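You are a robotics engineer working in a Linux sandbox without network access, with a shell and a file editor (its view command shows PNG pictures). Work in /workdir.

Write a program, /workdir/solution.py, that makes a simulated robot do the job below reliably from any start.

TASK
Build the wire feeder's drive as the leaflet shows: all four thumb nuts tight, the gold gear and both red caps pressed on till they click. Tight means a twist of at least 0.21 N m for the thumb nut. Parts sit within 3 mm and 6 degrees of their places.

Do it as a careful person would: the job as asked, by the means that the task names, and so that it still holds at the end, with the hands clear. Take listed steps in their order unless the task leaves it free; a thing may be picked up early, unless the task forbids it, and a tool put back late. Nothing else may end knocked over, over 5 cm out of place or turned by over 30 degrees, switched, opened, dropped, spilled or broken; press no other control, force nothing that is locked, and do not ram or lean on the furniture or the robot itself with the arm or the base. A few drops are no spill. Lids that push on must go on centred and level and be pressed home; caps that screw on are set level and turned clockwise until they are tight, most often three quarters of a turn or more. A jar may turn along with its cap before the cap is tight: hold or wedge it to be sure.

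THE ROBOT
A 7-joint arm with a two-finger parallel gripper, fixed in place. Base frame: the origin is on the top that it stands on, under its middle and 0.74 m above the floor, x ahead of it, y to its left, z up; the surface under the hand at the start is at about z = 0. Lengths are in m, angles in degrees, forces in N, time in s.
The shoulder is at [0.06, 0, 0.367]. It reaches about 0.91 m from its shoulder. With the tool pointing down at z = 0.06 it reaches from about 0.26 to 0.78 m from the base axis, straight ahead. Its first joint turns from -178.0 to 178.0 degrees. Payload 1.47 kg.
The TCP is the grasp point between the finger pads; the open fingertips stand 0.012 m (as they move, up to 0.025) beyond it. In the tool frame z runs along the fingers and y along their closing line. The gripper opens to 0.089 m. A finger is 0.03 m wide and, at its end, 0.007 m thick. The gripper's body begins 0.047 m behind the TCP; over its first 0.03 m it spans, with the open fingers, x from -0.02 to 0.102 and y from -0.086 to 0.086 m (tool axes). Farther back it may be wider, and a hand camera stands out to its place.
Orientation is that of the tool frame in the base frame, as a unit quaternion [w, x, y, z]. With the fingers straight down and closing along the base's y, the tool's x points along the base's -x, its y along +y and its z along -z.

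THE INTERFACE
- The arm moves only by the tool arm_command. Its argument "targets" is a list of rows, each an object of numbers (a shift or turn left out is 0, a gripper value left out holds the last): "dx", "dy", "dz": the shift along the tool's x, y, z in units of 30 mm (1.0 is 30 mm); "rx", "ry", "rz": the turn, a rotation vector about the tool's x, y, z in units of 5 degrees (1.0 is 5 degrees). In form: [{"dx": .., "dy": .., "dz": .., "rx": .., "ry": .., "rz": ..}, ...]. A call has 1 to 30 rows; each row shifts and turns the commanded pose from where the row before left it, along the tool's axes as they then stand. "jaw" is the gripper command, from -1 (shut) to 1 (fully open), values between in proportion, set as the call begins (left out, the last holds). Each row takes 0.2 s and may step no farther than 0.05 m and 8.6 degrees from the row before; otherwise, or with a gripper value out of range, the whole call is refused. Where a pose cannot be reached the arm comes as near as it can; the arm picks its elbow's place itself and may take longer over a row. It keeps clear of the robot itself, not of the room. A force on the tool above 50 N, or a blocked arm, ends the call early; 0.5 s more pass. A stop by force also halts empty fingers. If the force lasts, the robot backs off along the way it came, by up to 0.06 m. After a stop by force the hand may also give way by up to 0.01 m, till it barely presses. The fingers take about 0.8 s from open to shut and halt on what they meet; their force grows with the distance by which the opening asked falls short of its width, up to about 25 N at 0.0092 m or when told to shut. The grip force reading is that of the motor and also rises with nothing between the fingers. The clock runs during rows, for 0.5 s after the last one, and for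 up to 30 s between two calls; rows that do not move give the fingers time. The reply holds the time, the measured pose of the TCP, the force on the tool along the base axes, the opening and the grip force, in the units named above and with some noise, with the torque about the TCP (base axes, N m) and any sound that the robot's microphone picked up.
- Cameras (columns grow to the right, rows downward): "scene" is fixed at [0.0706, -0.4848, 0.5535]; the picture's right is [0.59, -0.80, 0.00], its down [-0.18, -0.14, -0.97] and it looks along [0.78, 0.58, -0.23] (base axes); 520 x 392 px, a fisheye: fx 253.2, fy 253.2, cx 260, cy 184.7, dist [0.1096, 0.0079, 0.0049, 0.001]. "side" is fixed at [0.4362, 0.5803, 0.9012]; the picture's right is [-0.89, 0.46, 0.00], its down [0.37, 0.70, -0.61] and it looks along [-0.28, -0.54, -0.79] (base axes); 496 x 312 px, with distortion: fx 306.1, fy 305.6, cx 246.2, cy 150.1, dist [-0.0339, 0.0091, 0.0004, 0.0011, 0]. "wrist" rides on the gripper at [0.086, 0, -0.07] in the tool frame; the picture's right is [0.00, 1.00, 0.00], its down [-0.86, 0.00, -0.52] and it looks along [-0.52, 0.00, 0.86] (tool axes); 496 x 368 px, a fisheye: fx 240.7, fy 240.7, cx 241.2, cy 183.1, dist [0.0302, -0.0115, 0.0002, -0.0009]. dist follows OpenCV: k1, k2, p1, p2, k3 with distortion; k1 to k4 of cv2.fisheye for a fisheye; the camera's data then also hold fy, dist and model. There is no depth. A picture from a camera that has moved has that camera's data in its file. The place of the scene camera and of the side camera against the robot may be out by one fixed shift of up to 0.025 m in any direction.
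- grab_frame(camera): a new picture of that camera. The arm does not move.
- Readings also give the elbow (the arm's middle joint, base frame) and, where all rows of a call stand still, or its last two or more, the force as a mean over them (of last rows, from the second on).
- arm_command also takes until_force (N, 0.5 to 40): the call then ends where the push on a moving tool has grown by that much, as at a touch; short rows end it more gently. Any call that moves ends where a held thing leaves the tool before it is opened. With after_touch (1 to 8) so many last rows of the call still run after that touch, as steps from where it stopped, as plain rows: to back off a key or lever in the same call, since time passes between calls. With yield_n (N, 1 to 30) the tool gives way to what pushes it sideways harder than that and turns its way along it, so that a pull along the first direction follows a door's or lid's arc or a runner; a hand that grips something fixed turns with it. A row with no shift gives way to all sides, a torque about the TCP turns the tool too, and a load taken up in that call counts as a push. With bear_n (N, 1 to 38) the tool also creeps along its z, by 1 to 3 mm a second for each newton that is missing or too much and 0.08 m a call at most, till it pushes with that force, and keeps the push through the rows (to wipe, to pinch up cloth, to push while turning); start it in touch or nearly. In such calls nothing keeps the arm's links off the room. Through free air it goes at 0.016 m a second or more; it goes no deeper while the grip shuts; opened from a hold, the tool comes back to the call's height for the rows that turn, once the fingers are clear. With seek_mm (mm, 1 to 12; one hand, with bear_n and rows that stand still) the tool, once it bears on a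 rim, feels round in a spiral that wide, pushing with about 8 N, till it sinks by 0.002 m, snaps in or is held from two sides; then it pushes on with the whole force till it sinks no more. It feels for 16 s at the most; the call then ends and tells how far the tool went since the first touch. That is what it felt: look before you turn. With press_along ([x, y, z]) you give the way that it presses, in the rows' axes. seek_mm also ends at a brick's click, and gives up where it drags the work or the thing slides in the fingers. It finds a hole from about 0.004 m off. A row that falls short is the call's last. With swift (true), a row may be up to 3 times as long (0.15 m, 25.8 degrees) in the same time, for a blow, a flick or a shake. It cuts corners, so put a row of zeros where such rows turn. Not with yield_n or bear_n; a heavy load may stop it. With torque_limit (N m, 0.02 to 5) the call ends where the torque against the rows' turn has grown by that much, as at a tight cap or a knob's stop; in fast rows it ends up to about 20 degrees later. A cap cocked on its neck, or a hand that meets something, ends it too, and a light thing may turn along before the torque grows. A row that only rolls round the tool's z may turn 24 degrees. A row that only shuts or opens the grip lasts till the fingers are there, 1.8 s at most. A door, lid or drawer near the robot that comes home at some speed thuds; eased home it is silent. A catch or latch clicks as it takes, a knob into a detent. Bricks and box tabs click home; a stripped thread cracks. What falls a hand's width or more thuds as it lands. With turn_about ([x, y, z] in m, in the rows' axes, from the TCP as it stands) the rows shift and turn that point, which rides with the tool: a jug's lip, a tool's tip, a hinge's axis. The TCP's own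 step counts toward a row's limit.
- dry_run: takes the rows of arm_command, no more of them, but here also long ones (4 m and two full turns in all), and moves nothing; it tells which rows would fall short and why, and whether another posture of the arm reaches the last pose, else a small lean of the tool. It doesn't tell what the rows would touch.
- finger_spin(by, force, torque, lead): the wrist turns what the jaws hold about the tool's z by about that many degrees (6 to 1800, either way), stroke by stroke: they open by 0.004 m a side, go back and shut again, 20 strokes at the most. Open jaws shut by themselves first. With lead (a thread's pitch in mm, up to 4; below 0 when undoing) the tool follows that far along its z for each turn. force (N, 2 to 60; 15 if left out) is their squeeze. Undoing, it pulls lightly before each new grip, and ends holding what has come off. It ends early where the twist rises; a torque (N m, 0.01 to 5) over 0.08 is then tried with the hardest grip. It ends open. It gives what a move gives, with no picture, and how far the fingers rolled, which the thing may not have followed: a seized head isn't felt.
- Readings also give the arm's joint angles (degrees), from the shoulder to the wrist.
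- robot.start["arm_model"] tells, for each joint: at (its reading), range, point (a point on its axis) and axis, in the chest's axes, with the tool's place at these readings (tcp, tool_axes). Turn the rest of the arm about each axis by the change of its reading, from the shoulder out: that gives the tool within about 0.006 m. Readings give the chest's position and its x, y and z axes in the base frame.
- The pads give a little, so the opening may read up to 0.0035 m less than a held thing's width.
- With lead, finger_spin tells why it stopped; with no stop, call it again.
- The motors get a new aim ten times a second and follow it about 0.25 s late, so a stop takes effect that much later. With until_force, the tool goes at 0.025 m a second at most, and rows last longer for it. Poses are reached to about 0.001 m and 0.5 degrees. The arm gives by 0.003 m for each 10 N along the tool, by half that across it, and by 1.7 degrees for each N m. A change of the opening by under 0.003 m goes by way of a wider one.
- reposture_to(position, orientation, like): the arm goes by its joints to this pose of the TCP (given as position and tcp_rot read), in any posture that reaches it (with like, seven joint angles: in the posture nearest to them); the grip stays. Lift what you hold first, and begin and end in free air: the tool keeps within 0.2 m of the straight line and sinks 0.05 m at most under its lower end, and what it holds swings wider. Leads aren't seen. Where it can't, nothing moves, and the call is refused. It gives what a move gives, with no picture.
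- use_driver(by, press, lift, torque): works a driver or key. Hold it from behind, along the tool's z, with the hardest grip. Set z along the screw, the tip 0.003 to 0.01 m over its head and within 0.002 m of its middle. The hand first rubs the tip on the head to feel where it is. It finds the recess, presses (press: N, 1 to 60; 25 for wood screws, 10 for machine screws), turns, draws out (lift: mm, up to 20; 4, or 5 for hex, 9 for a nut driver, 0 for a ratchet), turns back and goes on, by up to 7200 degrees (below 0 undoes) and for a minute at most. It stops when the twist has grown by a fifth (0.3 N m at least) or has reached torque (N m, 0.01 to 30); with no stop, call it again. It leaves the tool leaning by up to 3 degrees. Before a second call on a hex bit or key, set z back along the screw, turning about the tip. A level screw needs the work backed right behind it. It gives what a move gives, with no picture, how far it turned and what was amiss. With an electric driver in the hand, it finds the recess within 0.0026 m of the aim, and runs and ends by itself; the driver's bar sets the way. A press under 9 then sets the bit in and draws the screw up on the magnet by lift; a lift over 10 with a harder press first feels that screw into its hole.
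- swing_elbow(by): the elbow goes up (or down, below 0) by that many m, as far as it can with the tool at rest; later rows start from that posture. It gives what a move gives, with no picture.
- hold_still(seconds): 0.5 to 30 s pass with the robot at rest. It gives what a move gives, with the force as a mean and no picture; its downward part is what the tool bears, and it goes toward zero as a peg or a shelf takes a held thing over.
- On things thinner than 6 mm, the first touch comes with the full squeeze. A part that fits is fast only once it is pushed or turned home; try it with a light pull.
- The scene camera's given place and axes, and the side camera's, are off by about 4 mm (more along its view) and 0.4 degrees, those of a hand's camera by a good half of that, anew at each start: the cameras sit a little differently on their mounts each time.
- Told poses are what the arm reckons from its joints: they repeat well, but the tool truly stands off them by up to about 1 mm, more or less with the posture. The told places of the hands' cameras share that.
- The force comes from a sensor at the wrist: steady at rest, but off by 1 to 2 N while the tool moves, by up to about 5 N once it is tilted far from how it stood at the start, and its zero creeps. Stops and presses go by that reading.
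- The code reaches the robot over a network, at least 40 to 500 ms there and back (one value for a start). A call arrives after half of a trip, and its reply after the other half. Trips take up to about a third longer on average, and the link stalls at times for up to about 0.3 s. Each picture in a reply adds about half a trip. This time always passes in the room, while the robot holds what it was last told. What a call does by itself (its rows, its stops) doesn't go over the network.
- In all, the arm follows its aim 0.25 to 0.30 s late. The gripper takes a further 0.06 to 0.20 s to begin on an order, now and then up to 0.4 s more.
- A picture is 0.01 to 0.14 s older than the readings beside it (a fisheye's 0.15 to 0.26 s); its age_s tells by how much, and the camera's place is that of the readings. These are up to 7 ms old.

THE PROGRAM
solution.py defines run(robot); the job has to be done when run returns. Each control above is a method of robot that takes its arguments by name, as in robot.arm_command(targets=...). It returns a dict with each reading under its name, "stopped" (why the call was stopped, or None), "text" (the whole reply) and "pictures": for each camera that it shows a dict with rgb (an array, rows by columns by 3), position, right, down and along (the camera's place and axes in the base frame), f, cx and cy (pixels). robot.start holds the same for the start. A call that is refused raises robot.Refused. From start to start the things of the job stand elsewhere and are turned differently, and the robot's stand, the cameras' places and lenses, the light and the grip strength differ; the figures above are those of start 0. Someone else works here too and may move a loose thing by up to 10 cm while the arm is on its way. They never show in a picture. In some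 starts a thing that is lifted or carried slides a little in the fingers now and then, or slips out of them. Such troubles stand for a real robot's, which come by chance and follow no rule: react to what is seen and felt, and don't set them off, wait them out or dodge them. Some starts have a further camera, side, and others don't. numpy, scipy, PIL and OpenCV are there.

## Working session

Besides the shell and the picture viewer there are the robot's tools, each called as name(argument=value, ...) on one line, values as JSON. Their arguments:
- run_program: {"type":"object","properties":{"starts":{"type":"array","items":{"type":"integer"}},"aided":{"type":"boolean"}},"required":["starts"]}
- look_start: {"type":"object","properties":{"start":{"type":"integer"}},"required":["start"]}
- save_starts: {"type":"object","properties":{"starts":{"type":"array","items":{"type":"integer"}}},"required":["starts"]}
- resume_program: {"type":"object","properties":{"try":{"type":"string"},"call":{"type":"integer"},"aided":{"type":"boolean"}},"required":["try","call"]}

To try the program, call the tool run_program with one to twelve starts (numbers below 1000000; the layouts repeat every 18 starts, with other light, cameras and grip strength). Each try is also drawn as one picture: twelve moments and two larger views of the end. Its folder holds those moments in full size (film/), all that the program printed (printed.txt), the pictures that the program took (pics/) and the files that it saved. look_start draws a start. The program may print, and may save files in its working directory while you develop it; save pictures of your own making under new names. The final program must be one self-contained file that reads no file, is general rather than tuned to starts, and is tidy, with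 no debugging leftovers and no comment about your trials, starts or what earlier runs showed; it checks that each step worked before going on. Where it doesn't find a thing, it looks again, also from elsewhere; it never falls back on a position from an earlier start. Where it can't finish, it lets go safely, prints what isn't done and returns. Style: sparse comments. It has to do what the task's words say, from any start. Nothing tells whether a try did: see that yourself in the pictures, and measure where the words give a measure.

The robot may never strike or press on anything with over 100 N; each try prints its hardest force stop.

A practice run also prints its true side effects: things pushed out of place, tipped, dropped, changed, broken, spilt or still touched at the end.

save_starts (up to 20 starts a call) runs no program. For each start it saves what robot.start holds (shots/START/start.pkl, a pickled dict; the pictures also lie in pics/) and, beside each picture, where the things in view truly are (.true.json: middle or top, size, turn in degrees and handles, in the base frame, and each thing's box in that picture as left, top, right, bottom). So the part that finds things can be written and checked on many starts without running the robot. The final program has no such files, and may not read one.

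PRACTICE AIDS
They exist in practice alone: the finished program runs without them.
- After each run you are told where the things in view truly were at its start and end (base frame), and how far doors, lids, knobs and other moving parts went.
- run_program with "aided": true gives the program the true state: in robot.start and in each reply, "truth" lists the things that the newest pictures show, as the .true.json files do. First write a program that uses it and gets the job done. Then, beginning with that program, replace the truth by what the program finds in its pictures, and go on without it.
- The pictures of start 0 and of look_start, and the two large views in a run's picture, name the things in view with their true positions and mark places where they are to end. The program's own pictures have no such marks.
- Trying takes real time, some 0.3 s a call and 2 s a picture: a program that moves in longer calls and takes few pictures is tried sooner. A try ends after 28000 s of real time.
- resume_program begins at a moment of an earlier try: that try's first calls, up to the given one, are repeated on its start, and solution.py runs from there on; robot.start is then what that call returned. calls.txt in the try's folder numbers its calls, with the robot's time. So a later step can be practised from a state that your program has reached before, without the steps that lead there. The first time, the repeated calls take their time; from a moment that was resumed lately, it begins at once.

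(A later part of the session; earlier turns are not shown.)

```bash
cd /workdir && cat src/f_*.py src/g_*.py
```

```text
# ---------------------------------------------------------------- finding parts

PLAUSIBLE, SURE = 0.36, 0.58


class Sight:
    """A view sorted into the colours of the parts."""

    def __init__(self, view, tint, screen):
        self.view, self.screen = view, screen
        self.mask = view.unblocked(screen)
        difference = against_bench(view, tint, self.mask)
        warm, green, self.light = np.moveaxis(difference, 2, 0).copy()
        self.unlike = unlike_bench(difference)
        self.contrast = np.exp(self.light / 2)[..., None] * np.dstack([warm, 2 * green, 1 - np.exp(-self.light / 2)])
        self.layers = {"yellow": ramp(green, 0.03, 0.09) * ramp(warm - green, 0.2, 0.32),
                       "green": ramp(green, 0.06, 0.18) * ramp(warm - green, 0.15, 0.05),
                       "red": ramp(-green, 0.1, 0.22) * ramp(warm, 0.3, 0.5),
                       "blue": ramp(-warm, 0.15, 0.35)}
        coloured = cv2.dilate(np.maximum.reduce(list(self.layers.values())), disc(1))
        grey = np.maximum(self.unlike, ramp(-self.light, 0.7, 1.1)) * (1 - coloured)
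        self.layers["black"] = grey * ramp(self.light, 0.2, 0.05)
        metal, creamy = grey * (0.4 + 0.6 * ramp(self.light, -0.4, -0.1)), ramp(blur(green, 1.5), -0.014, 0.002)
        self.layers["steel"] = metal * (1 - 0.4 * creamy)
        self.layers["white"] = metal * (0.6 + 0.4 * creamy)

    def pixel_size(self, point):
        return norm(point - self.view.eye) / self.view.focal[0]

    def seen(self, points):
        return sample(self.mask, self.view.project(points)).mean()

    def worth(self, point):
        steepness = self.view.eye[2] / norm(point - self.view.eye)
        return self.seen(Grid(point, 25, 5).points) ** 3 * steepness / self.pixel_size(point)


class Patch:
    """A sight round a point, laid flat, on which poses are rated at many shifts at once."""

    def __init__(self, sight, grid, colour):
        self.eye, self.grid = sight.view.eye, grid
        pixels = sight.view.project(grid.points)
        mask = sample(sight.mask, pixels)
        own = sample(sight.layers[colour], pixels)
        self.inside = mask * (2 * own - 1)
        self.outside = mask * (1 - own - np.maximum(own, sample(sight.unlike, pixels)))
        self.mask, self.light, self.contrast = mask, sample(sight.light, pixels), sample(sight.contrast, pixels)
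        self.softness = np.hypot(1.1 * sight.pixel_size(grid.points[grid.count, grid.count]) / grid.cell, 0.5)
        down, right = np.gradient(blur(sample(sight.view.log, pixels), 0.8), axis=(0, 1))
        slopes = np.array([norm(right * np.sin(a) - down * np.cos(a)) for a in np.arange(8) * np.pi / 8])
        slopes = np.maximum(slopes - 0.5 * np.roll(slopes, 4, 0), 0)
        self.edges = (mask * slopes / (slopes + 0.06) + 0.3 * (1 - mask)).astype(np.float32)

    def rate(self, shape, pose, reach):
        """How well the colour and the edges agree, for each shift of up to reach cells."""
        def gather(image, *index):
            windows = np.lib.stride_tricks.sliding_window_view(image, (2 * reach + 1,) * 2, (-2, -1))
            rows, columns = (np.clip(i - reach, 0, windows.shape[-3] - 1) for i in index[-2:])
            return windows[(*index[:-2], rows, columns)].sum(0) / max(len(rows), 1)

        def spread_over(area):
            rows, columns = np.nonzero(area)
            chosen = (np.arange(min(120, len(rows))) * 0.618034 % 1 * len(rows)).astype(int)
            return rows[chosen], columns[chosen]

        eye = apply(inv(pose), self.eye)
        body, hole = np.zeros((2, *self.inside.shape), np.uint8)
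        for (own, half, _), corners in zip(shape.solids, shape.corners):
            hull = cv2.convexHull(np.int32(16 * self.grid.cells(apply(pose, corners), self.eye)))
            is_hole = half[2] == 0 and not shape.core.hides(eye, [own[:3, 3]])[0]
            cv2.fillConvexPoly(hole if is_hole else body, hull, 1, shift=4)
        inside = spread_over(cv2.erode(body, disc(1)) > hole)
        ring = spread_over(cv2.dilate(body, disc(1 + 4 / self.grid.cell)) > body)
        colour = gather(self.inside, *inside) + gather(self.outside, *ring)
        if hole.any():
            colour -= 0.5 * ramp(gather(self.light, *inside) - gather(self.light, *spread_over(hole)), 0.1, -0.1)

        edges = shape.edges(4, eye)
        edges = edges[~shape.core.hides(eye, edges[:, :3])]
        cells = self.grid.cells(apply(pose, edges[:, :3]), self.eye)
        along = self.grid.cells(apply(pose, edges[:, :3] + edges[:, 3:]), self.eye) - cells
        bins = np.rint(atan(along[:, 1], along[:, 0]) / 22.5).astype(int) % 8
        return colour / 2, gather(self.edges, bins, *np.rint(cells.T[::-1]).astype(int))

    def explain(self, kind, pose):
        """The share of the contrast in and round its silhouette that the part accounts for."""
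        cells = self.grid.cells(apply(pose, kind.corners), self.eye)[:, ::-1]
        window = tuple(slice(max(0, int(low) - 6), max(9, int(high) + 8)) for low, high in zip(cells.min(0), cells.max(0)))
        points = self.grid.points[window]
        layers = kind.shape.at(pose).paint(self.eye, points.reshape(-1, 3)).reshape(-1, *points.shape[:2])
        layers[-1] *= kind is ARM
        used = cv2.dilate(layers[0], disc(6 / self.grid.cell)) * self.mask[window] > 0.99
        if used.sum() < 40:
            return 0.0
        shadow = blur(layers[0], 4 / self.grid.cell) * (1 - layers[0])
        mix = np.array([blur(layer, self.softness)[used] for layer in (*layers, shadow, 1 - layers[0])]).T
        seen = blur(self.contrast[window], 0.5)[used]
        rest = seen - mix @ np.linalg.solve(mix.T @ mix + 0.5 * np.eye(len(mix.T)), mix.T @ seen)
        return 1 - np.sqrt((rest.var(0).sum() + 3e-4) / (seen.var(0).sum() + 3e-4))


def identify(sights, point, kinds, fallen=(), known=(), floor=0.0):
    """The part, of those kinds, that best explains the pictures near a point."""
    sights = sorted(sights, key=lambda sight: -sight.worth(point))[:3]
    sights = [sight for sight in sights if sight.worth(point) >= 0.4 * sights[0].worth(point)]
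    pixel = sights[0].pixel_size(point)
    grid = Grid(point, 85, np.clip(0.7 * pixel, 1.2, 2))
    reach = int(20 / grid.cell)
    patches = {colour: [Patch(sight, grid, colour) for sight in sights] for colour in {kind.colour for kind in kinds}}

    def rating(kind, pose, cells):
        return np.mean([patch.rate(kind.shape, pose, cells) for patch in patches[kind.colour]], 0)

    def belief(guess):
        return (guess.score - 0.05 * max(1, pixel) * (lean(guess.pose) > 10)
                + max((thing.lead for thing in known if thing.matches(guess)), default=0))

    guesses = []
    for kind in kinds:
        for rest in ((0, 0, 0), *(kind.tipped if kind in fallen else ())):
            best = {}
            for yaw in range(0, 360 if any(rest) and rest != ON_HEAD else kind.period or 1, 6 if kind is ARM else 12):
                pose = shift(*point[:2], floor) @ turn(z=yaw) @ kind.resting(turn(*rest))
                _, score, _, cell = cv2.minMaxLoc(rating(kind, pose, reach).sum(0))
                if score > best.get(yaw // 90, Thing(kind, pose, -9)).score:
                    best[yaw // 90] = Thing(kind, shift(*(np.array(cell) - reach) * grid.cell) @ pose, score)
            guesses += best.values()
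    guesses.sort(key=lambda guess: 0.2 * (lean(guess.pose) > 10) - guess.score)
    guesses = [guess for guess in guesses[:12] if guess.score > guesses[0].score - 0.35]
    screen = sights[0].screen.near(point, 150)
    for guess in guesses:
        guess.pose, _ = fit_flat([s.view for s in sights], guess.kind.shape, guess.pose, (3, 2, 2), screen)
        explained = np.mean([patch.explain(guess.kind, guess.pose) for patch in patches[guess.kind.colour]])
        guess.score = rating(guess.kind, guess.pose, 0).ravel() @ (0.27, 0.2) + 0.53 * explained
    best = max(guesses, key=belief)
    rival = max((belief(guess) for guess in guesses if not best.matches(guess)), default=0)
    return replace(best, lead=min(belief(best) - rival, 0.1) / max(1, pixel) ** 2)


def find_parts(sights, bench, centre, reach, fallen=(), known=()):
    """The parts on the bench within reach of the centre."""
    grid = Grid((*centre[:2], 14), reach + 40, 4)
    colours = list(sights[0].layers)
    layers, _ = grid.blend([s.view for s in sights], [np.dstack(list(s.layers.values())) for s in sights],
                           [s.mask for s in sights])
    wanted = (bench.margin(grid.points) > 12) & (norm(grid.points[..., :2] - centre[:2]) < reach)
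    seeds = []
    for family in (["red"], ["green"], ["blue"], ["yellow"], ["black", "steel", "white"]):
        strength = blur(layers[..., [colours.index(colour) for colour in family]].max(2), 2)
        peaks = wanted & (strength > 0.3) & (strength >= cv2.dilate(strength, disc(4)))
        seeds += [(family, point) for point in grid.points[peaks][np.argsort(-strength[peaks])[:40]]]
    found = []
    for family, point in seeds:
        eye = max(sights, key=lambda sight: sight.worth(point)).view.eye
        if union(thing.shape for thing in found if thing.score > SURE).grown(2).hides(eye, [2 * point - eye])[0]:
            continue
        thing = identify(sights, point, [kind for kind in KINDS if kind.colour in family], fallen, known)
        rivals = [other for other in found if other.shape.distance([thing.middle])[0] < 4]
        if (thing.score > max([PLAUSIBLE] + [other.score for other in rivals])
                and max(sight.seen(thing.corners) for sight in sights) > 0.6):
            found = [other for other in found if other not in rivals] + [thing]
    return found


def find_load(sight, load):
    """How far a held part sits from where it should, across the fingers and along them."""
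    view, kind = sight.view, load.kind
    patch = Patch(sight, Grid(apply(view.tool, load.middle), 85, 1.0), kind.colour)

    def fitted(start, spread):
        def slid(x):
            return view.tool @ shift(x[0], 0, start + x[1]) @ load.pose

        x, support = fit([view], kind.shape, lambda x, _: inv(view.pose) @ slid(x), spread, (4, 2, 2))
        return np.sum(patch.rate(kind.shape, slid(x), 0)) + support, x[0], start + x[1]

    slides = [fitted(start, (0.7, 2)) for start in (-6, 4, 8, 12, 16)]
    return max([fitted(0, (2, 0.3))] + [(score - 0.15, x, z) for score, x, z in slides if abs(z) > 3])[1:]


def hole_height(views, pose):
    """How far over its foot the middle guide shows its wire hole, a faint warm dot."""
    side = np.sign(apply(inv(pose), views[0].eye)[0])
    y, z = np.meshgrid(np.arange(-5, 5.1, 0.25), np.arange(3, 36.6, 0.25))
    points = apply(pose, np.dstack([np.full(y.shape, 10 * side), y, z]))
    face = sum(sample(np.float32(view.rgb @ (1, 0, -0.5)), view.project(points)) for view in views)
    dots = (blur(face, 3) - blur(face, 7)) * (np.abs(y) < 1.3) * (np.abs(np.abs(z - z.mean()) - 10) < 2.5)
    return z.flat[dots.argmax()]


# ---------------------------------------------------------------- moving the arm

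class Trouble(Exception):
    """A step went wrong; another try may mend it."""


def row(step):
    values = np.r_[step[:3, 3] / 30, rotvec(step) / 5].round(5)
    return dict(zip(("dx", "dy", "dz", "rx", "ry", "rz"), values.tolist()))


def close_to(pose, other, distance, angle):
    error = inv(pose) @ other
    return norm(error[:3, 3]) < distance and norm(rotvec(error)) < angle


def raised(pose, height):
    return shift(z=max(0, height - pose[2, 3])) @ pose


def line(start, end, step=45.0):
    change = inv(start) @ end
    count = int(max(norm(change[:3, 3]) / step, norm(rotvec(change)) / 7.5)) + 1
    return [start @ shift(*change[:3, 3] * i / count) @ turn(*rotvec(change) * i / count) for i in range(1, count + 1)]


def between(start, end, share):
    """Joint angles on the way from one posture to another, with the tool kept aloft."""
    joints = start + min(1, share) * (end - start)
    pose, places, axes = chain(joints)
    rise = np.cross(axes, pose[:3, 3] - places)[:, 2] * (0, 1, 0, 1, 0, 0, 0)
    return joints + np.degrees(rise * max(0, ALOFT - pose[2, 3]) / (rise @ rise))


class Arm:
    """The robot, with the pose that its rows start from and the part that it holds."""

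    def __init__(self, robot):
        self.robot, self.mount = robot, np.eye(4)
        self.obstacles, self.ground, self.dead_ends = STAND, Shape(), []
        self.load, self.width, self.clicked = None, 0.0, False
        self.read(robot.start)

    @property
    def side(self):
        return next((side for side in (1, -1) if strain(side, self.joints) < 10), 0)

    def read(self, reply, aim=None):
        w, x, y, z = reply["tcp_rot"]
        self.pose = self.aim = shift(*1000 * np.array(reply["position"]))
        self.pose[:3, :3] = Rotation.from_quat([x, y, z, w]).as_matrix()
        self.joints, self.gap = np.array(reply["joint angles"], float), 1000 * reply["finger_gap"]
        self.twist, self.stopped = reply["wrist_torque"][2], reply.get("stopped")
        self.clicked |= any(sound in str(reply.get("heard")) for sound in ("snap", "click"))
        if aim is not None and close_to(self.pose, aim, 2, 1):
            error = inv(self.pose) @ aim
            self.aim = self.pose @ shift(*0.8 * error[:3, 3]) @ turn(*0.8 * rotvec(error))
        if self.load and self.gap < self.width - 5:
            raise Trouble(f"the {self.load.kind.name} slipped out of the fingers")

    def follow(self, poses, gap=None, **options):
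        """Runs through the poses and tells whether it got to the last."""
        if gap is not None:
            options["jaw"] = float(np.clip(2 * gap / OPEN - 1, -1, 1))
        for first in range(0, len(poses), 30):
            batch = poses[first:first + 30]
            rows = [row(inv(a) @ b) for a, b in zip([self.aim] + batch, batch)]
            self.read(self.robot.arm_command(targets=rows, **options), batch[-1])
            if self.stopped or not close_to(self.pose, batch[-1], 6, 3):
                return False
        return True

    def travel(self, poses, gap=None):
        if not self.follow(poses, gap):
            self.dead_ends.append((self.side, poses[-1]))
            raise Trouble("the arm fell short of its aim")

    def move(self, goal, gap=None):
        self.travel(line(self.aim, goal), gap)

    def feel(self, goal, force=5, gap=None):
        """Moves gently toward the goal and tells whether it touched something."""
        self.follow([self.aim] * 2 * (gap is not None) + line(self.aim, goal, 10), gap, until_force=force)
        return bool(self.stopped)

    def press(self, force, rows=3, **options):
        self.follow([self.aim] * rows, bear_n=force, **options)

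    def grip(self, gap):
        self.follow([self.aim], gap)

    def look(self):
        self.read(self.robot.hold_still(seconds=0.5))
        return View(self.robot.grab_frame(camera="wrist")["pictures"]["wrist"], self.pose, self.gap, self.mount)

    def swing(self, joints):
        """Goes by the joints, in hops that get shorter where the robot refuses one."""
        start, done = self.joints, 0
        hop = 1.001 / (1 + np.abs(joints - start)[:6].max() // 42)
        while done < 1:
            stop = between(start, joints, done + hop)
            pose = chain(stop)[0]
            x, y, z, w = Rotation.from_matrix(pose[:3, :3]).as_quat().tolist()
            try:
                self.read(self.robot.reposture_to(position=(pose[:3, 3] / 1000).tolist(), orientation=[w, x, y, z],
                                                  like=stop.tolist()), pose)
            except self.robot.Refused:
                if (hop := 0.7 * hop) < 0.02:
                    raise
                continue
            if np.abs(self.joints - stop).max() > 40:
                raise Trouble("the arm didn't take up its posture")
            done += hop

    def postures(self, side, joints, poses):
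        """The joints along the poses, if the arm can follow them clear of the obstacles, keeping to a given side."""
        nearest, farthest = RANGES.get(side, (0, 999))
        if not nearest < radius(apply(poses[-1], (0, 0, -120))) < farthest:
            return None
        path = track(joints, poses)
        if not path or min(arm_room(q, self.obstacles) for q in path[:0:-2]) < 0:
            return None
        if side is not None and max(strain(side, q) for q in path) > max(0, strain(side, joints) + 3):
            return None
        return path

    def reaches(self, pose):
        end = unpolar(pose)
        for side in (0, -1, 1):
            start, joints = gate(side, end[0])
            poses = [polar(*where) for where in np.linspace(unpolar(start), end, 6)]
            if joints is not None and self.postures(side, joints, poses):
                return True
        return False

    def leg(self, side, pose, joints, goals, gap):
        """Poses that lead to the first goal, as low as is safe, if the arm can go on to the other goals."""
        if any(side == other and close_to(goals[0], end, 20, 15) for other, end in self.dead_ends):
            return None
        start, end = unpolar(pose), unpolar(goals[0])
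        end[3] = start[3] + joints[6] - wrap(start[3] + joints[6] - end[3])
        everything = self.obstacles + self.ground
        least = min(0, room([pose, goals[0]], gap, self.obstacles, self.load) - 1)
        for lane in (0, 300, 350):
            detour = [np.array([where[0], lane, where[2], where[3], 0, 0]) for where in (start, end) if lane]
            way = np.array([start] + sweep(start, *detour, end))
            if not self.postures(side, joints, [polar(*where) for where in way[::3]] + goals):
                continue
            for where in way:
                while (free := room([polar(*where)], gap, everything, self.load)) < 11 and where[2] < 260:
                    where[2] += 16 - free
            way[:, 2] = maximum_filter1d(way[:, 2], 3)
            poses = [polar(*where) for where in sweep(start, *way, end)] or goals[:1]
            if room(poses, gap, self.obstacles, self.load) > least and self.postures(side, joints, poses + goals):
                return poses
        return None

    def can_swing(self, start, end, gap):
        """Whether the arm may go from one set of joint angles to another."""
        path = [start] + [between(start, end, share) for share in np.linspace(0.1, 1, 10)]
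        return (room([chain(joints)[0] for joints in path], gap, self.obstacles.grown(15) + self.ground, self.load) > 0
                and min(arm_room(joints, self.obstacles) for joints in path) > 0)

    def route(self, goals, gap):
        """A way to the goals: rows, the gates to pass by the joints, and rows again."""
        if direct := self.leg(self.side, self.aim, self.joints, goals, gap):
            return direct, [], []
        here, there = unpolar(self.aim), unpolar(goals[0])
        exits = [self.leg(None, self.aim, self.joints, [pose], gap)
                 for pose in (raised(self.aim, ALOFT), polar(here[0], 320, ALOFT, here[3]), raised(self.aim, 140))]
        likely = 1 if there[3] > 45 else -1
        bearings = sorted(range(-80, 81, 20), key=lambda b: (b - here[0]) ** 2 + (b - there[0]) ** 2)
        for side, bearing in product((0, likely, -likely), bearings):
            sides = [side] if side == self.side else list(dict.fromkeys((self.side, 0, side)))
            gates = [(s, *gate(s, bearing, np.clip(there[3], -45, 45))) for s in sides]
            stops = [joints for _, _, joints in gates]
            if any(joints is None for joints in stops) or not (last := self.leg(*gates[-1], goals, gap)):
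                continue
            if all(self.can_swing(a, b, gap) for a, b in zip(stops, stops[1:])):
                for first in [self.leg(self.side, self.aim, self.joints, [gates[0][1]], gap)] + exits:
                    if first and self.can_swing(track(self.joints, first)[-1], stops[0], gap):
                        return first, gates, last
        return None

    def go(self, goal, gap=None, then=()):
        """Travels to the goal, in a posture that also reaches the poses in then."""
        while not (route := self.route([goal, *then], gap or self.gap)):
            higher = shift(z=40) @ self.aim
            if higher[2, 3] > 200 or room([higher], self.gap, self.obstacles) < 0 or not self.follow([higher]):
                raise Trouble("the arm found no way")
        first, gates, last = route
        self.travel(first, gap)
        for _, pose, joints in gates:
            if np.abs(self.joints - joints).max() > 15 or not close_to(self.aim, pose, 3, 1):
                self.swing(joints)
        self.travel(last)

    def roll_room(self, direction):
        """How far the hand can roll about its own axis; positive is clockwise from above."""
        joints, angle = self.joints, 0
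        while abs(angle) < 360:
            pose = self.pose @ turn(z=angle + 10 * direction)
            path = self.postures(self.side, joints, [pose])
            if not path or strain(self.side, path[-1]) > 0 or room([pose], self.gap, self.obstacles) < 12:
                break
            joints, angle = path[-1], angle + 10 * direction
        return angle

    def roll(self, angle, gap, sink=0.0, step=23.5, **options):
        """Sets the fingers, sinks, and then rolls the hand."""
        count = int(np.ceil(abs(angle) / step))
        lowered = self.aim @ shift(z=sink)
        self.follow([self.aim] * 3 + [lowered @ turn(z=a) for a in np.linspace(0, angle, count + 1)], gap, **options)
```

```bash
cd /workdir && cat src/h_*.py; cat dev/trace.py
```

```text
# ---------------------------------------------------------------- grips

APPROACH = 50
NARROW, RELEASE, WIDE = 4, 6, 12    # how much wider than a part the fingers stand


@dataclass
class Grip:
    tool: np.ndarray            # the tool's pose as it shuts
    held: np.ndarray            # the part's pose in the tool
    width: float
    cost: float
    seat: np.ndarray = None     # the part's pose on the plate; None if it has to be set down and gripped anew
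    opening: float = 0.0

    def __lt__(self, other):
        return self.cost < other.cost

    @property
    def before(self):
        return self.tool @ shift(z=-APPROACH)


def spun(thing):
    return [thing.pose @ turn(z=angle) for angle in range(0, 360, thing.kind.period or 10)]


def holds(kind):
    """The part's poses in the tool with which it can be fitted."""
    return [inv(shift(kind.offset, 0, kind.tips + tip(kind.width)) @ turn(z=flip) @ DOWN)
            for flip in ((0, 180) if kind.offset or kind.period == 360 else (0,))]


def fitting_grips(thing, seats):
    if lean(thing.pose) < 10:
        for seat, pose in product(seats, spun(thing)):
            yield Grip(pose @ inv(seat.held), seat.held, seat.width, seat.cost, seat.seat)


def landing(kind, held):
    """What it costs to set a held part down, upright or else on its side, and the tool's tilt for that."""
    tilts = np.arange(-62, 41, 2)
    x, y, z = -np.outer(held[0, :3], np.sin(np.radians(tilts))) - np.outer(held[2, :3], np.cos(np.radians(tilts)))
    off_upright = atan(np.hypot(x, y), z)
    off_side = atan(np.hypot(x, z), np.abs(y)) if kind.period else off_upright - 90
    costs = np.minimum((3 * off_upright / kind.width) ** 2, 24 + (3 * off_side / kind.width) ** 2) + tilts ** 2 / 500
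    return costs.min(), tilts[costs.argmin()]


def pinches(thing):
    """The level lines along which a part can be pinched: their frame, the width, points of touch, what sticks out."""
    for solid in thing.shape.solids:
        own, half, is_rod = solid
        rest = Shape(other for other in thing.shape.solids if other is not solid).edges(2)[:, :3]
        for way in [turn(z=angle) for angle in range(0, 360, 18 if is_rod else 90)] + [turn(x=90), turn(x=-90)]:
            x, y, z = (own @ way)[:3, 1]
            size = np.abs(half @ way[:3, :3])
            if is_rod:
                size = half * (0, 1, 1) if way[2, 2] > 0.5 else size * (0.7, 1, 0.7)
            if half.min() > 5 and abs(z) < 0.15:
                face = size * np.array(list(product(np.linspace(-1, 1, 13), [0], np.linspace(-1, 1, 13))))
                yield tool_pose(own[:3, 3], atan(y, x) + 90), 2 * size[1], apply(own @ way, face), rest


def regrips(thing):
    """Grips for bringing a part into the open or standing it up."""
    corners = thing.corners

    def grounded(tips, width):
        lowest = apply(tips, list(product((-15, 15), (-width / 2 - 13, width / 2 + 13), [0])))[:, 2].min()
        return tips @ shift(z=max(0, corners[:, 2].min() + 1.5 - lowest) / tips[2, 2])

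    for (level, width, face, rest), tilt in product(pinches(thing), (-60, -50, -30, -15, 0, 15, 30, 40)):
        centred, options = level @ turn(y=-tilt) @ shift(z=10), []
        cost, later = landing(thing.kind, inv(centred) @ thing.pose)
        up = tool_pose((0, 0, 0), 0, later)[2, :3]
        for aside in range(-20, 21, 4):
            local = inv(grounded(centred @ shift(aside), width))
            touch, snag = apply(local, face), apply(local, rest)
            touch = touch[(np.abs(touch[:, 0]) < 12.5) & (touch[:, 2] < -1.5)]
            snag = (np.abs(snag[:, 0]) < 17) & (np.abs(snag[:, 1]) > width / 2 + 0.5) & (snag[:, 2] < 1.5)
            if len(touch) and (span := norm(np.ptp(touch, axis=0))) > 4 and not snag.any():
                drop = max(0, (apply(local, corners) @ up).min() + 15 * abs(up[0]))
                options.append((40 / span + drop / 3 + (touch[:, 0].mean() / 7) ** 2, aside))
        rolls = (0, -8, 8) + (-16, 16, -24, 24) * int(width < 30)
        for (flaw, aside), roll in product(sorted(options)[:1 if tilt else 5], rolls):
            tips = grounded(centred @ shift(aside) @ turn(x=roll), width)
            yield Grip(tips @ shift(z=-tip(width)), inv(tips @ turn(x=-roll) @ shift(z=-tip(width))) @ thing.pose,
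                       width, cost + flaw + tilt ** 2 / 500 + abs(roll) / 3 + abs(width - 25) / 15)


# ======== dev tracing (not part of the final program)
import pickle, time, traceback
_F = None
_VIEWS = []
_T = [0.0]
np.set_printoptions(suppress=True, precision=1, linewidth=220)
def say(*a):
    print('%6.1f' % _T[0], *a, file=_F, flush=True)
def _fmt(t):
    return '%s %s yaw %.0f lean %.0f sc %.2f+%.2f' % (t.kind.name, t.middle.round(1), heading(t.pose), lean(t.pose), t.score, t.lead)
class Proxy:
    def __init__(s, r):
        s._r = r; s.start = r.start; s.Refused = r.Refused; s.n = 0
    def __getattr__(s, name):
        def call(**kw):
            s.n += 1
            try:
                o = getattr(s._r, name)(**kw)
            except s._r.Refused as e:
                say('REFUSED', name, e, {k: v for k, v in kw.items() if k != 'targets'}); raise
            if name == 'grab_frame':
                s.truth = o.get('truth'); say('#%d pic %d' % (s.n, len(_VIEWS))); s.pic = o['pictures']['wrist']; return o
            _T[0] = o['time_s']
            if name == 'hold_still': return o
            a = {k: (round(v, 2) if isinstance(v, float) else v) for k, v in kw.items() if k not in ('targets', 'position', 'orientation', 'like')}
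            rows = kw.get('targets', [])
            say('#%d' % s.n, name[:3], len(rows), 'rz%.0f' % (5 * sum(r['rz'] for r in rows)), a or '', (1000 * np.array(o['position'])), 'F', o['force'], 'Tz', o['wrist_torque'][2], 'gap %.1f/%s' % (1000 * o['finger_gap'], o['gripper_force']),
                np.array(o['joint angles']).round().astype(int).tolist(), (o['stopped'] or '')[11:60], o.get('heard') or '', 'SHORT' if 'out of reach' in o['text'] else '')
            return o
        return call
def _wrap(owner, name, after):
    f = getattr(owner, name) if not isinstance(owner, dict) else owner[name]
    def g(*a, **k):
        t = time.process_time(); r = f(*a, **k); after(r, a, time.process_time() - t); return r
    owner.__setitem__(name, g) if isinstance(owner, dict) else setattr(owner, name, g)
_run = run
def run(robot):
    global _F
    _F = open('out.txt', 'w'); robot = Proxy(robot); job = Job(robot); t0 = time.time()
    _wrap(Arm, 'look', lambda r, a, t: _VIEWS.append(dict(pic=robot.pic, tool=r.tool, gap=a[0].gap, truth=robot.truth, call=robot.n, built=len(job.built), load=a[0].load and (a[0].load.kind.name, a[0].load.pose.copy()))))
    _wrap(globals(), 'find_parts', lambda r, a, t: say('found %.1fs' % t, *['\n         ' + _fmt(x) for x in r]))
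    _wrap(globals(), 'find_load', lambda r, a, t: say('load', np.round(r, 1)))
    _wrap(Job, 'calibrate', lambda r, a, t: say('plate', a[1].plate[:3, 3], round(heading(a[1].plate), 2), 'mount', a[0].arm.mount[:3, 3], rotvec(a[0].arm.mount).round(2).tolist()))
    _wrap(Job, 'best_grip', lambda r, a, t: say('grip %.1fs' % t, _fmt(a[1]), r and (unpolar(r.tool).round().tolist(), round(float(r.cost), 1), 'slanted' if r.seat is None else '')))
    _wrap(Job, 'seats', lambda r, a, t: say('===== step', len(job.built), a[1].kind.name, '%.1fs' % t, [(unpolar(g.tool)[:4].round().tolist(), round(float(g.cost), 1)) for g in r]))
    _wrap(Job, 'line_up', lambda r, a, t: say('goal', r[:3, 3], 'plate shift', (r @ job.arm.load.pose - a[1])[:3, 3].round(2).tolist()))
    _wrap(Job, 'lower', lambda r, a, t: say('touch at %.1f' % r))
    _wrap(Job, 'insert', lambda r, a, t: say('seated', (job.arm.pose - a[1])[:3, 3]))
    _wrap(Trouble, '__init__', lambda r, a, t: say('TROUBLE', a[1]))
    try:
        DEV(job) if 'DEV' in globals() else job.build()
    except Exception:
        say(traceback.format_exc()); print(traceback.format_exc()[-600:])
    finally:
        pickle.dump(dict(views=_VIEWS, mount=job.arm.mount, plate=job.bench and job.bench.plate), open('log.pkl', 'wb'))
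        print('sim %.0f s, real %.0f s, %d calls' % (_T[0], time.time() - t0, robot.n))
```

```bash
cd /workdir && cat src/i_*.py
```

```text
# ---------------------------------------------------------------- the job

HOVER, SEATED = 14, 3.5
THREAD, PITCH, TIGHT, TIGHTENING = 7.5, 1.25, 0.23, 0.29
LOOKALIKES = ("black", "steel", "white")


class Job:
    def __init__(self, robot):
        self.arm, self.troubles = Arm(robot), (Trouble, robot.Refused)
        self.bench, self.loose, self.built = None, [], []
        self.fallen, self.leads, self.misses, self.fumbles = set(), [], [], []

    # ---- looking

    def survey(self, distance):
        arm = self.arm
        arm.move(raised(arm.aim, 410), OPEN)
        bearing = azimuth(arm.pose[:3, 3])
        arm.swing(track([bearing, -5, 0, 115, 0, 70, 0], [polar(bearing, distance, 410)])[-1])
        views = []
        for index, bearing in enumerate(np.linspace(88, -88, 9) * (1 if bearing > 0 else -1)):
            arm.go(polar(bearing, distance, 410, tilt=0 if index % 2 else -28))
            views.append(arm.look())
        bench = Bench(views)
        if bench.plate_support < 0.3:
            raise Trouble("the drive's plate wasn't found")
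        arm.obstacles = STAND + bench.tall
        arm.ground = box(-999, 999, -999, 999, -99, 40) + box(-115, 115, -82, 126, -99, 45).at(bench.plate)
        self.calibrate(bench, views)
        self.bench = bench
        self.loose = find_parts([self.sight(view) for view in views], bench, SHOULDER, 900)

    def calibrate(self, bench, views):
        """Fits the camera's mount and the plate together, from pictures with the hand turned."""
        def model(x, view):
            return inv(view.told @ shift(*x[:3]) @ turn(*x[3:6])) @ bench.plate @ shift(*x[6:8]) @ turn(z=x[8])

        middle, close = bench.plate[:3, 3], []
        for twist in (0, 100, -100):
            self.arm.go(polar(azimuth(middle), max(radius(middle), 270), 135, twist))
            close.append(self.arm.look())
        x, support = fit(views + close, PLATE, model, (3, 3, 3, 0.3, 0.3, 0.3, 9, 9, 3), (12, 8, 5, 3, 2, 2), STAND)
        if support < 0.5:
            raise Trouble("the pictures of the plate don't agree")
        bench.plate = bench.plate @ shift(*x[6:8]) @ turn(z=x[8])
        self.arm.mount = shift(*x[:3]) @ turn(*x[3:6])
        for view in views:
            view.mount = self.arm.mount

    @property
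    def standing(self):
        return self.bench.fixed + union(thing.shape for thing in self.built)

    def sight(self, view):
        return Sight(view, self.bench.tint, self.standing.grown(2))

    def look(self, centre, reach):
        """Takes a picture and renews what is known of the loose parts near the centre."""
        sight = self.sight(self.arm.look())
        found = find_parts([sight], self.bench, centre, reach, self.fallen, self.loose)
        self.loose = found + [thing for thing in self.loose
                              if (norm(thing.middle[:2] - centre[:2]) > reach - 25 or sight.seen(thing.corners) < 0.9)
                              and all(norm(thing.middle - other.middle) > 22 for other in found)]
        return found

    def look_from(self, poses, point):
        """Looks at a point from the first of the poses that the hand can get to."""
        for pose in poses:
            if room([pose], OPEN, self.arm.obstacles + self.arm.ground) > 12 and self.arm.reaches(pose):
                if self.arm.route([pose], OPEN):
                    self.arm.go(pose, OPEN)
                    return self.look(point, 190)
        return []

    def look_over(self, point, axis=np.zeros(3)):
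        """Looks at a point from above, and as squarely to the axis as can be."""
        distance = radius(point)
        reach, tilt = np.clip(distance + 10, 270, 600), -30 * ramp(distance, 480, 700)
        poses = [polar(azimuth(point), reach, height, twist, tilt=tilt)
                 for height in (190, 280, 370) for twist in (0, -70, 70)]
        poses.sort(key=lambda pose: pose[2, 3] + max(40, abs((apply(pose, CAMERA) - point) @ axis)))
        return self.look_from(poses, point)

    def tell_top(self, guide):
        """Makes out which end of the toppled middle guide is its top."""
        point = guide.middle
        self.look_from([tool_pose(point + (0, 0, height), heading(guide.pose) + yaw, 15) @ shift(25)
                        for height in (75, 120) for yaw in (0, 180, 35, -35, 145, -145)], point)
        views = [self.arm.look() for _ in range(8)]
        for thing in self.loose:
            if thing.kind is MIDDLE and norm(thing.middle - point) < 20:
                thing.lead = 0.1
                if hole_height(views, thing.pose) < MIDDLE.middle[2]:
                    thing.pose = thing.pose @ shift(*2 * MIDDLE.middle) @ DOWN

    def search(self, kind):
        """The loose parts of a kind, likeliest first; where none is known, it looks for one."""
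        def doubt(thing):
            return (max(0, SURE - thing.score) + norm(thing.middle - self.bench.plate[:3, 3]) / 1e4
                    + 0.1 * sum(norm(thing.middle - miss) < 15 for miss in self.misses))

        def known(limit):
            return sorted((thing for thing in self.loose if thing.kind is kind and doubt(thing) < limit), key=doubt)

        while self.leads:
            self.look_over(self.leads.pop())
        colours = LOOKALIKES if kind.colour in LOOKALIKES else (kind.colour,)
        points = [thing.middle for thing in sorted(self.loose, key=lambda thing: thing.score)
                  if thing.kind.colour in colours]
        rings = [polar(bearing * way, distance, 0)[:3, 3]
                 for distance, way in ((280, 1), (480, -1), (700, 1)) for bearing in range(-110, 111, 22)]
        for point in points + [point for point in rings if self.bench.margin([point])[0] > 0]:
            if known(0.26):
                break
            self.fallen.add(kind)
            self.look_over(point)
        if not known(9):
            raise Trouble(f"no {kind.name} was found")
        return known(9)

    # ---- picking up and setting down

    def effort(self, tool):
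        return (abs(wrap(unpolar(tool)[3] - 40 * self.arm.side)) / 100
                + 6 * sum(close_to(tool, fumble, 12, 12) for fumble in self.fumbles))

    def seats(self, goal):
        """For each way of holding the part, the grip that has the most room on the plate."""
        kind, seats = goal.kind, []
        around = self.standing.near(goal.middle, 80)
        for held in holds(kind):
            options = []
            for pose in spun(goal):
                tool, gap = pose @ inv(held), kind.width + RELEASE
                if room([tool, shift(z=80) @ tool], gap, self.arm.obstacles) > 10:
                    cost = self.effort(tool) - 5 * min(room([tool], gap, around), 2)
                    options.append(Grip(tool, held, kind.width, cost, pose))
            seats += islice((grip for grip in sorted(options) if self.arm.reaches(grip.tool)), 1)
        return seats

    def best_grip(self, thing, seats):
        arm = self.arm
        others = self.standing + union(other.shape for other in self.loose if other is not thing)
        others = (others.near(thing.middle, 150) + arm.obstacles.grown(6)).near(thing.middle, 300)
        for grips in (fitting_grips(thing, seats), regrips(thing)):
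            queue, routes = sorted(replace(grip, cost=grip.cost + self.effort(grip.tool)) for grip in grips), 0
            while queue and routes < 8:
                grip = heappop(queue)
                if grip.opening:
                    routes += 1
                    if arm.route([grip.before, grip.tool], grip.opening):
                        return grip
                elif (free := room([grip.tool], grip.width + NARROW, others)) > 1 and arm.reaches(grip.tool):
                    way = [grip.tool @ shift(z=-APPROACH / 2)] + [shift(z=z) @ grip.before for z in (0, 30, 60)]
                    if (free := min(free, room(way, grip.width + NARROW, others), WIDE - NARROW)) > 1:
                        heappush(queue, replace(grip, cost=grip.cost + 8 / free - 1, opening=grip.width + NARROW + free))
        return None

    def approach(self, kind, seats):
        """Brings the open hand before a part of the kind; returns the part, as seen from there, and its grip."""
        arm = self.arm
        thing = self.search(kind)[0]
        if kind.shape is GUIDE and thing.lead < 0.08:
            self.look_over(thing.middle, thing.pose[:3, 0])
        if kind is MIDDLE and lean(thing.pose) > 10:
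            self.tell_top(thing)
        for thing in self.search(kind):
            self.leads = [thing.middle]
            if grip := self.best_grip(thing, seats):
                break
        for looks in range(3):
            if not grip:
                raise Trouble(f"the {kind.name} can't be gripped where it lies")
            if close_to(arm.aim, grip.before, 15, 15) and track(arm.joints, [grip.before, grip.tool]):
                arm.move(grip.before, grip.opening)
            else:
                arm.go(grip.before, grip.opening, then=[grip.tool])
            if looks and norm(thing.middle - self.leads[0]) < 7 or apply(grip.before, CAMERA)[2] < 110:
                return thing, grip
            self.leads = [thing.middle]
            thing = next((other for other in self.look(thing.middle, 100)
                          if other.kind is kind and norm(other.middle - thing.middle) < 30), None)
            if not thing:
                break
            grip = self.best_grip(thing, seats)
        self.misses += self.leads
        raise Trouble(f"the {kind.name} isn't where it was")

    def fetch(self, kind, seats):
        arm = self.arm
        thing, grip = self.approach(kind, seats)
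        arm.feel(grip.tool)
        if close_to(arm.pose, grip.tool, 3, 3):
            arm.grip(0)
            if abs(arm.gap - grip.width) < (5 if grip.seat is None else 2.5):
                across, _, along = (inv(arm.pose) @ grip.tool)[:3, 3]
                arm.load, arm.width = Thing(kind, shift(across, 0, along) @ grip.held), grip.width
                self.loose.remove(thing)
                self.leads = []
                return grip
            arm.grip(max(arm.gap + NARROW, grip.opening))
        self.misses.append(thing.middle)
        self.fumbles.append(grip.tool)
        arm.move(arm.pose @ shift(z=-APPROACH))
        raise Trouble(f"the fingers didn't get the {kind.name}")

    def set_down(self):
        """Stands the held part on a free piece of the bench, or lays it there with its top toward the robot."""
        arm, load, spots = self.arm, self.arm.load, self.bench.spots
        others = self.standing.grown(8) + union(thing.shape for thing in self.loose)
        free = np.minimum(others.distance(spots + (0, 0, 10)), self.bench.margin(spots) - 50)
        costs = (norm(spots - arm.pose[:3, 3]) + 20 * np.maximum(0, 75 - free)
                 + 20 * np.maximum(0, np.abs(norm(spots[:, :2] - SHOULDER[:2]) - 480) - 110))
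        _, tilt = landing(load.kind, load.pose)
        points = np.vstack([hand_points(round(arm.gap)), load.corners])
        twists = sorted(range(-150, 181, 30),
                        key=lambda twist: abs(twist) + 200 * (tool_pose((0, 0, 0), twist, tilt) @ load.pose)[0, 2])
        for spot, twist in product(spots[np.argsort(costs)[:200:5]], twists):
            tool = tool_pose(spot, azimuth(spot) + twist, tilt) @ shift(*-load.middle)
            tool = shift(z=-apply(tool, points)[:, 2].min()) @ tool
            way = [shift(z=25) @ tool, tool, tool @ shift(z=-APPROACH)]
            if room(way, arm.width + RELEASE, others) > 8 and arm.reaches(tool) and arm.route(way, arm.gap):
                arm.go(way[0], then=way[1:])
                arm.feel(shift(z=-8) @ tool, 4)
                self.fallen.add(load.kind)
                self.leads.append(spot)
                self.let_go(APPROACH)
                return
        raise Trouble("there is no room on the bench")

    def let_go(self, retreat):
        arm = self.arm
        arm.load = None
        arm.grip(arm.width + RELEASE)
        arm.follow(line(arm.aim, arm.aim @ shift(z=-retreat)))

    # ---- fitting

    def line_up(self, seat):
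        """Holds the part over its seat, looks, and returns the tool's pose that would seat it."""
        arm, load, plate = self.arm, self.arm.load, self.bench.plate
        goal = seat @ inv(load.pose)
        arm.go(shift(z=load.kind.travel + HOVER) @ goal, then=[goal])
        view = arm.look()
        across, along = find_load(Sight(view, self.bench.tint, Shape()), load)
        load.pose = shift(across, 0, along) @ load.pose
        if abs(along) > 3 or abs(across) > 3:
            raise Trouble(f"the {load.kind.name} slid in the fingers")
        screen = union(thing.shape for thing in self.built) + load.shape.at(view.tool)
        x, support = fit([view], PLATE, lambda x, _: inv(view.pose) @ shift(*x[:3]) @ plate @ turn(z=x[3]),
                         (2, 2, 2, 0.5), (5, 3, 2), screen.grown(1) + STAND)
        if support > 0.5:
            seat = shift(*x[:3]) @ plate @ turn(z=x[3]) @ inv(plate) @ seat
        return seat @ inv(load.pose)

    def lower(self, goal):
        """Lowers the part till it touches; tells how far over its seat that is."""
        arm = self.arm
        over = shift(z=arm.load.kind.travel + HOVER - 4) @ goal
        arm.follow([over] + line(over, shift(z=-5) @ goal, 10), until_force=5)
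        return self.height(goal)

    def height(self, goal):
        return self.arm.pose[2, 3] - goal[2, 3]

    def insert(self, goal):
        arm, kind = self.arm, self.arm.load.kind
        arm.clicked = False
        if self.lower(goal) > kind.travel - 5:
            arm.press(10, seek_mm=3)
        if kind is ARM and SEATED < self.height(goal) < kind.travel - 5:
            arm.follow([arm.aim @ turn(z=4 * np.sin(i * np.pi / 8)) for i in range(17)], bear_n=6)
        if kind in (DRIVE_GEAR, CAP):
            for force in (12, 18, 24):
                if not arm.clicked and self.height(goal) < kind.travel - 2:
                    arm.press(force, 6)
            if not arm.clicked:
                raise Trouble(f"the {kind.name} didn't click")
            return
        if SEATED < self.height(goal) < kind.travel - 5:
            arm.press(10, seek_mm=2)
        if abs(self.height(goal)) > SEATED:
            raise Trouble(f"the {kind.name} didn't go home")

    def screw(self, goal):
        arm, width = self.arm, NUT.width
        back = arm.roll_room(-1)
        arm.roll(back, 0)
        goal = goal @ arm.load.pose @ turn(z=-back) @ inv(arm.load.pose)
        if self.lower(goal) > THREAD + SEATED:
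            arm.press(10, seek_mm=3)
        arm.roll(arm.roll_room(1), 0, sink=1, torque_limit=0.12)
        height = self.height(goal)
        if not arm.feel(shift(z=5) @ arm.pose, 3):
            raise Trouble("the thumb nut didn't take the thread")
        arm.load = None
        for _ in range(24):
            arm.roll(arm.roll_room(-1), width + RELEASE, sink=self.height(goal) - max(height, 0) - 4)
            angle, before = arm.roll_room(1), self.height(goal)
            arm.roll(angle, width - 6, sink=PITCH * angle / 360, torque_limit=0.1)
            height += self.height(goal) - before
            if arm.stopped and self.tighten():
                return
        raise Trouble("the thumb nut didn't get tight")

    def tighten(self):
        arm = self.arm
        arm.roll(max(arm.roll_room(-1), -90), NUT.width + RELEASE)
        slack = arm.twist
        arm.grip(0)
        arm.roll(min(arm.roll_room(1), 100), 0, step=4, torque_limit=TIGHTENING)
        return bool(arm.stopped) or abs(arm.twist - slack) > TIGHT

    def install(self, goal):
        arm, kind = self.arm, goal.kind
        seats = self.seats(goal)
        if not seats:
            raise Trouble(f"the {kind.name}'s place is out of reach")
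        grip = self.fetch(kind, seats)
        if grip.seat is None:
            arm.move(shift(z=10) @ grip.before)
            self.set_down()
            return False
        tool = self.line_up(grip.seat)
        if kind is NUT:
            self.screw(tool)
        else:
            self.insert(tool)
        self.built.append(goal)
        self.let_go(APPROACH)
        return True

    def recover(self):
        """Frees the hand after a step that went wrong."""
        arm = self.arm
        if arm.load and arm.gap > arm.width - 5:
            try:
                if arm.pose[2, 3] < 140 and arm.feel(arm.aim @ shift(z=-arm.load.kind.travel), 15):
                    self.let_go(APPROACH)
                else:
                    self.set_down()
            except self.troubles as trouble:
                print(f"Setting it down failed: {trouble}.")
        if arm.load and arm.gap < arm.width - 5:
            self.fallen.add(arm.load.kind)
            self.leads.append(arm.pose[:3, 3])
            arm.load = None

    def persist(self, task, tries):
        for attempt in range(tries):
            try:
                if not self.arm.load and task(attempt):
                    return True
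            except self.troubles as trouble:
                print(f"Trying again: {trouble}.")
            self.recover()
        return False

    def build(self):
        if self.persist(lambda attempt: self.survey(400 + 40 * attempt) or True, 3):
            for kind, place in STEPS:
                if not self.persist(lambda _: self.install(Thing(kind, self.bench.plate @ place)), 10):
                    break
        self.persist(lambda _: self.arm.move(raised(self.arm.aim, 200)) or True, 2)
        missing = [kind.name for kind, _ in STEPS[len(self.built):]]
        print(f"Not fitted: {', '.join(missing)}." if missing else "The drive is built.")


def run(robot):
    Job(robot).build()
```

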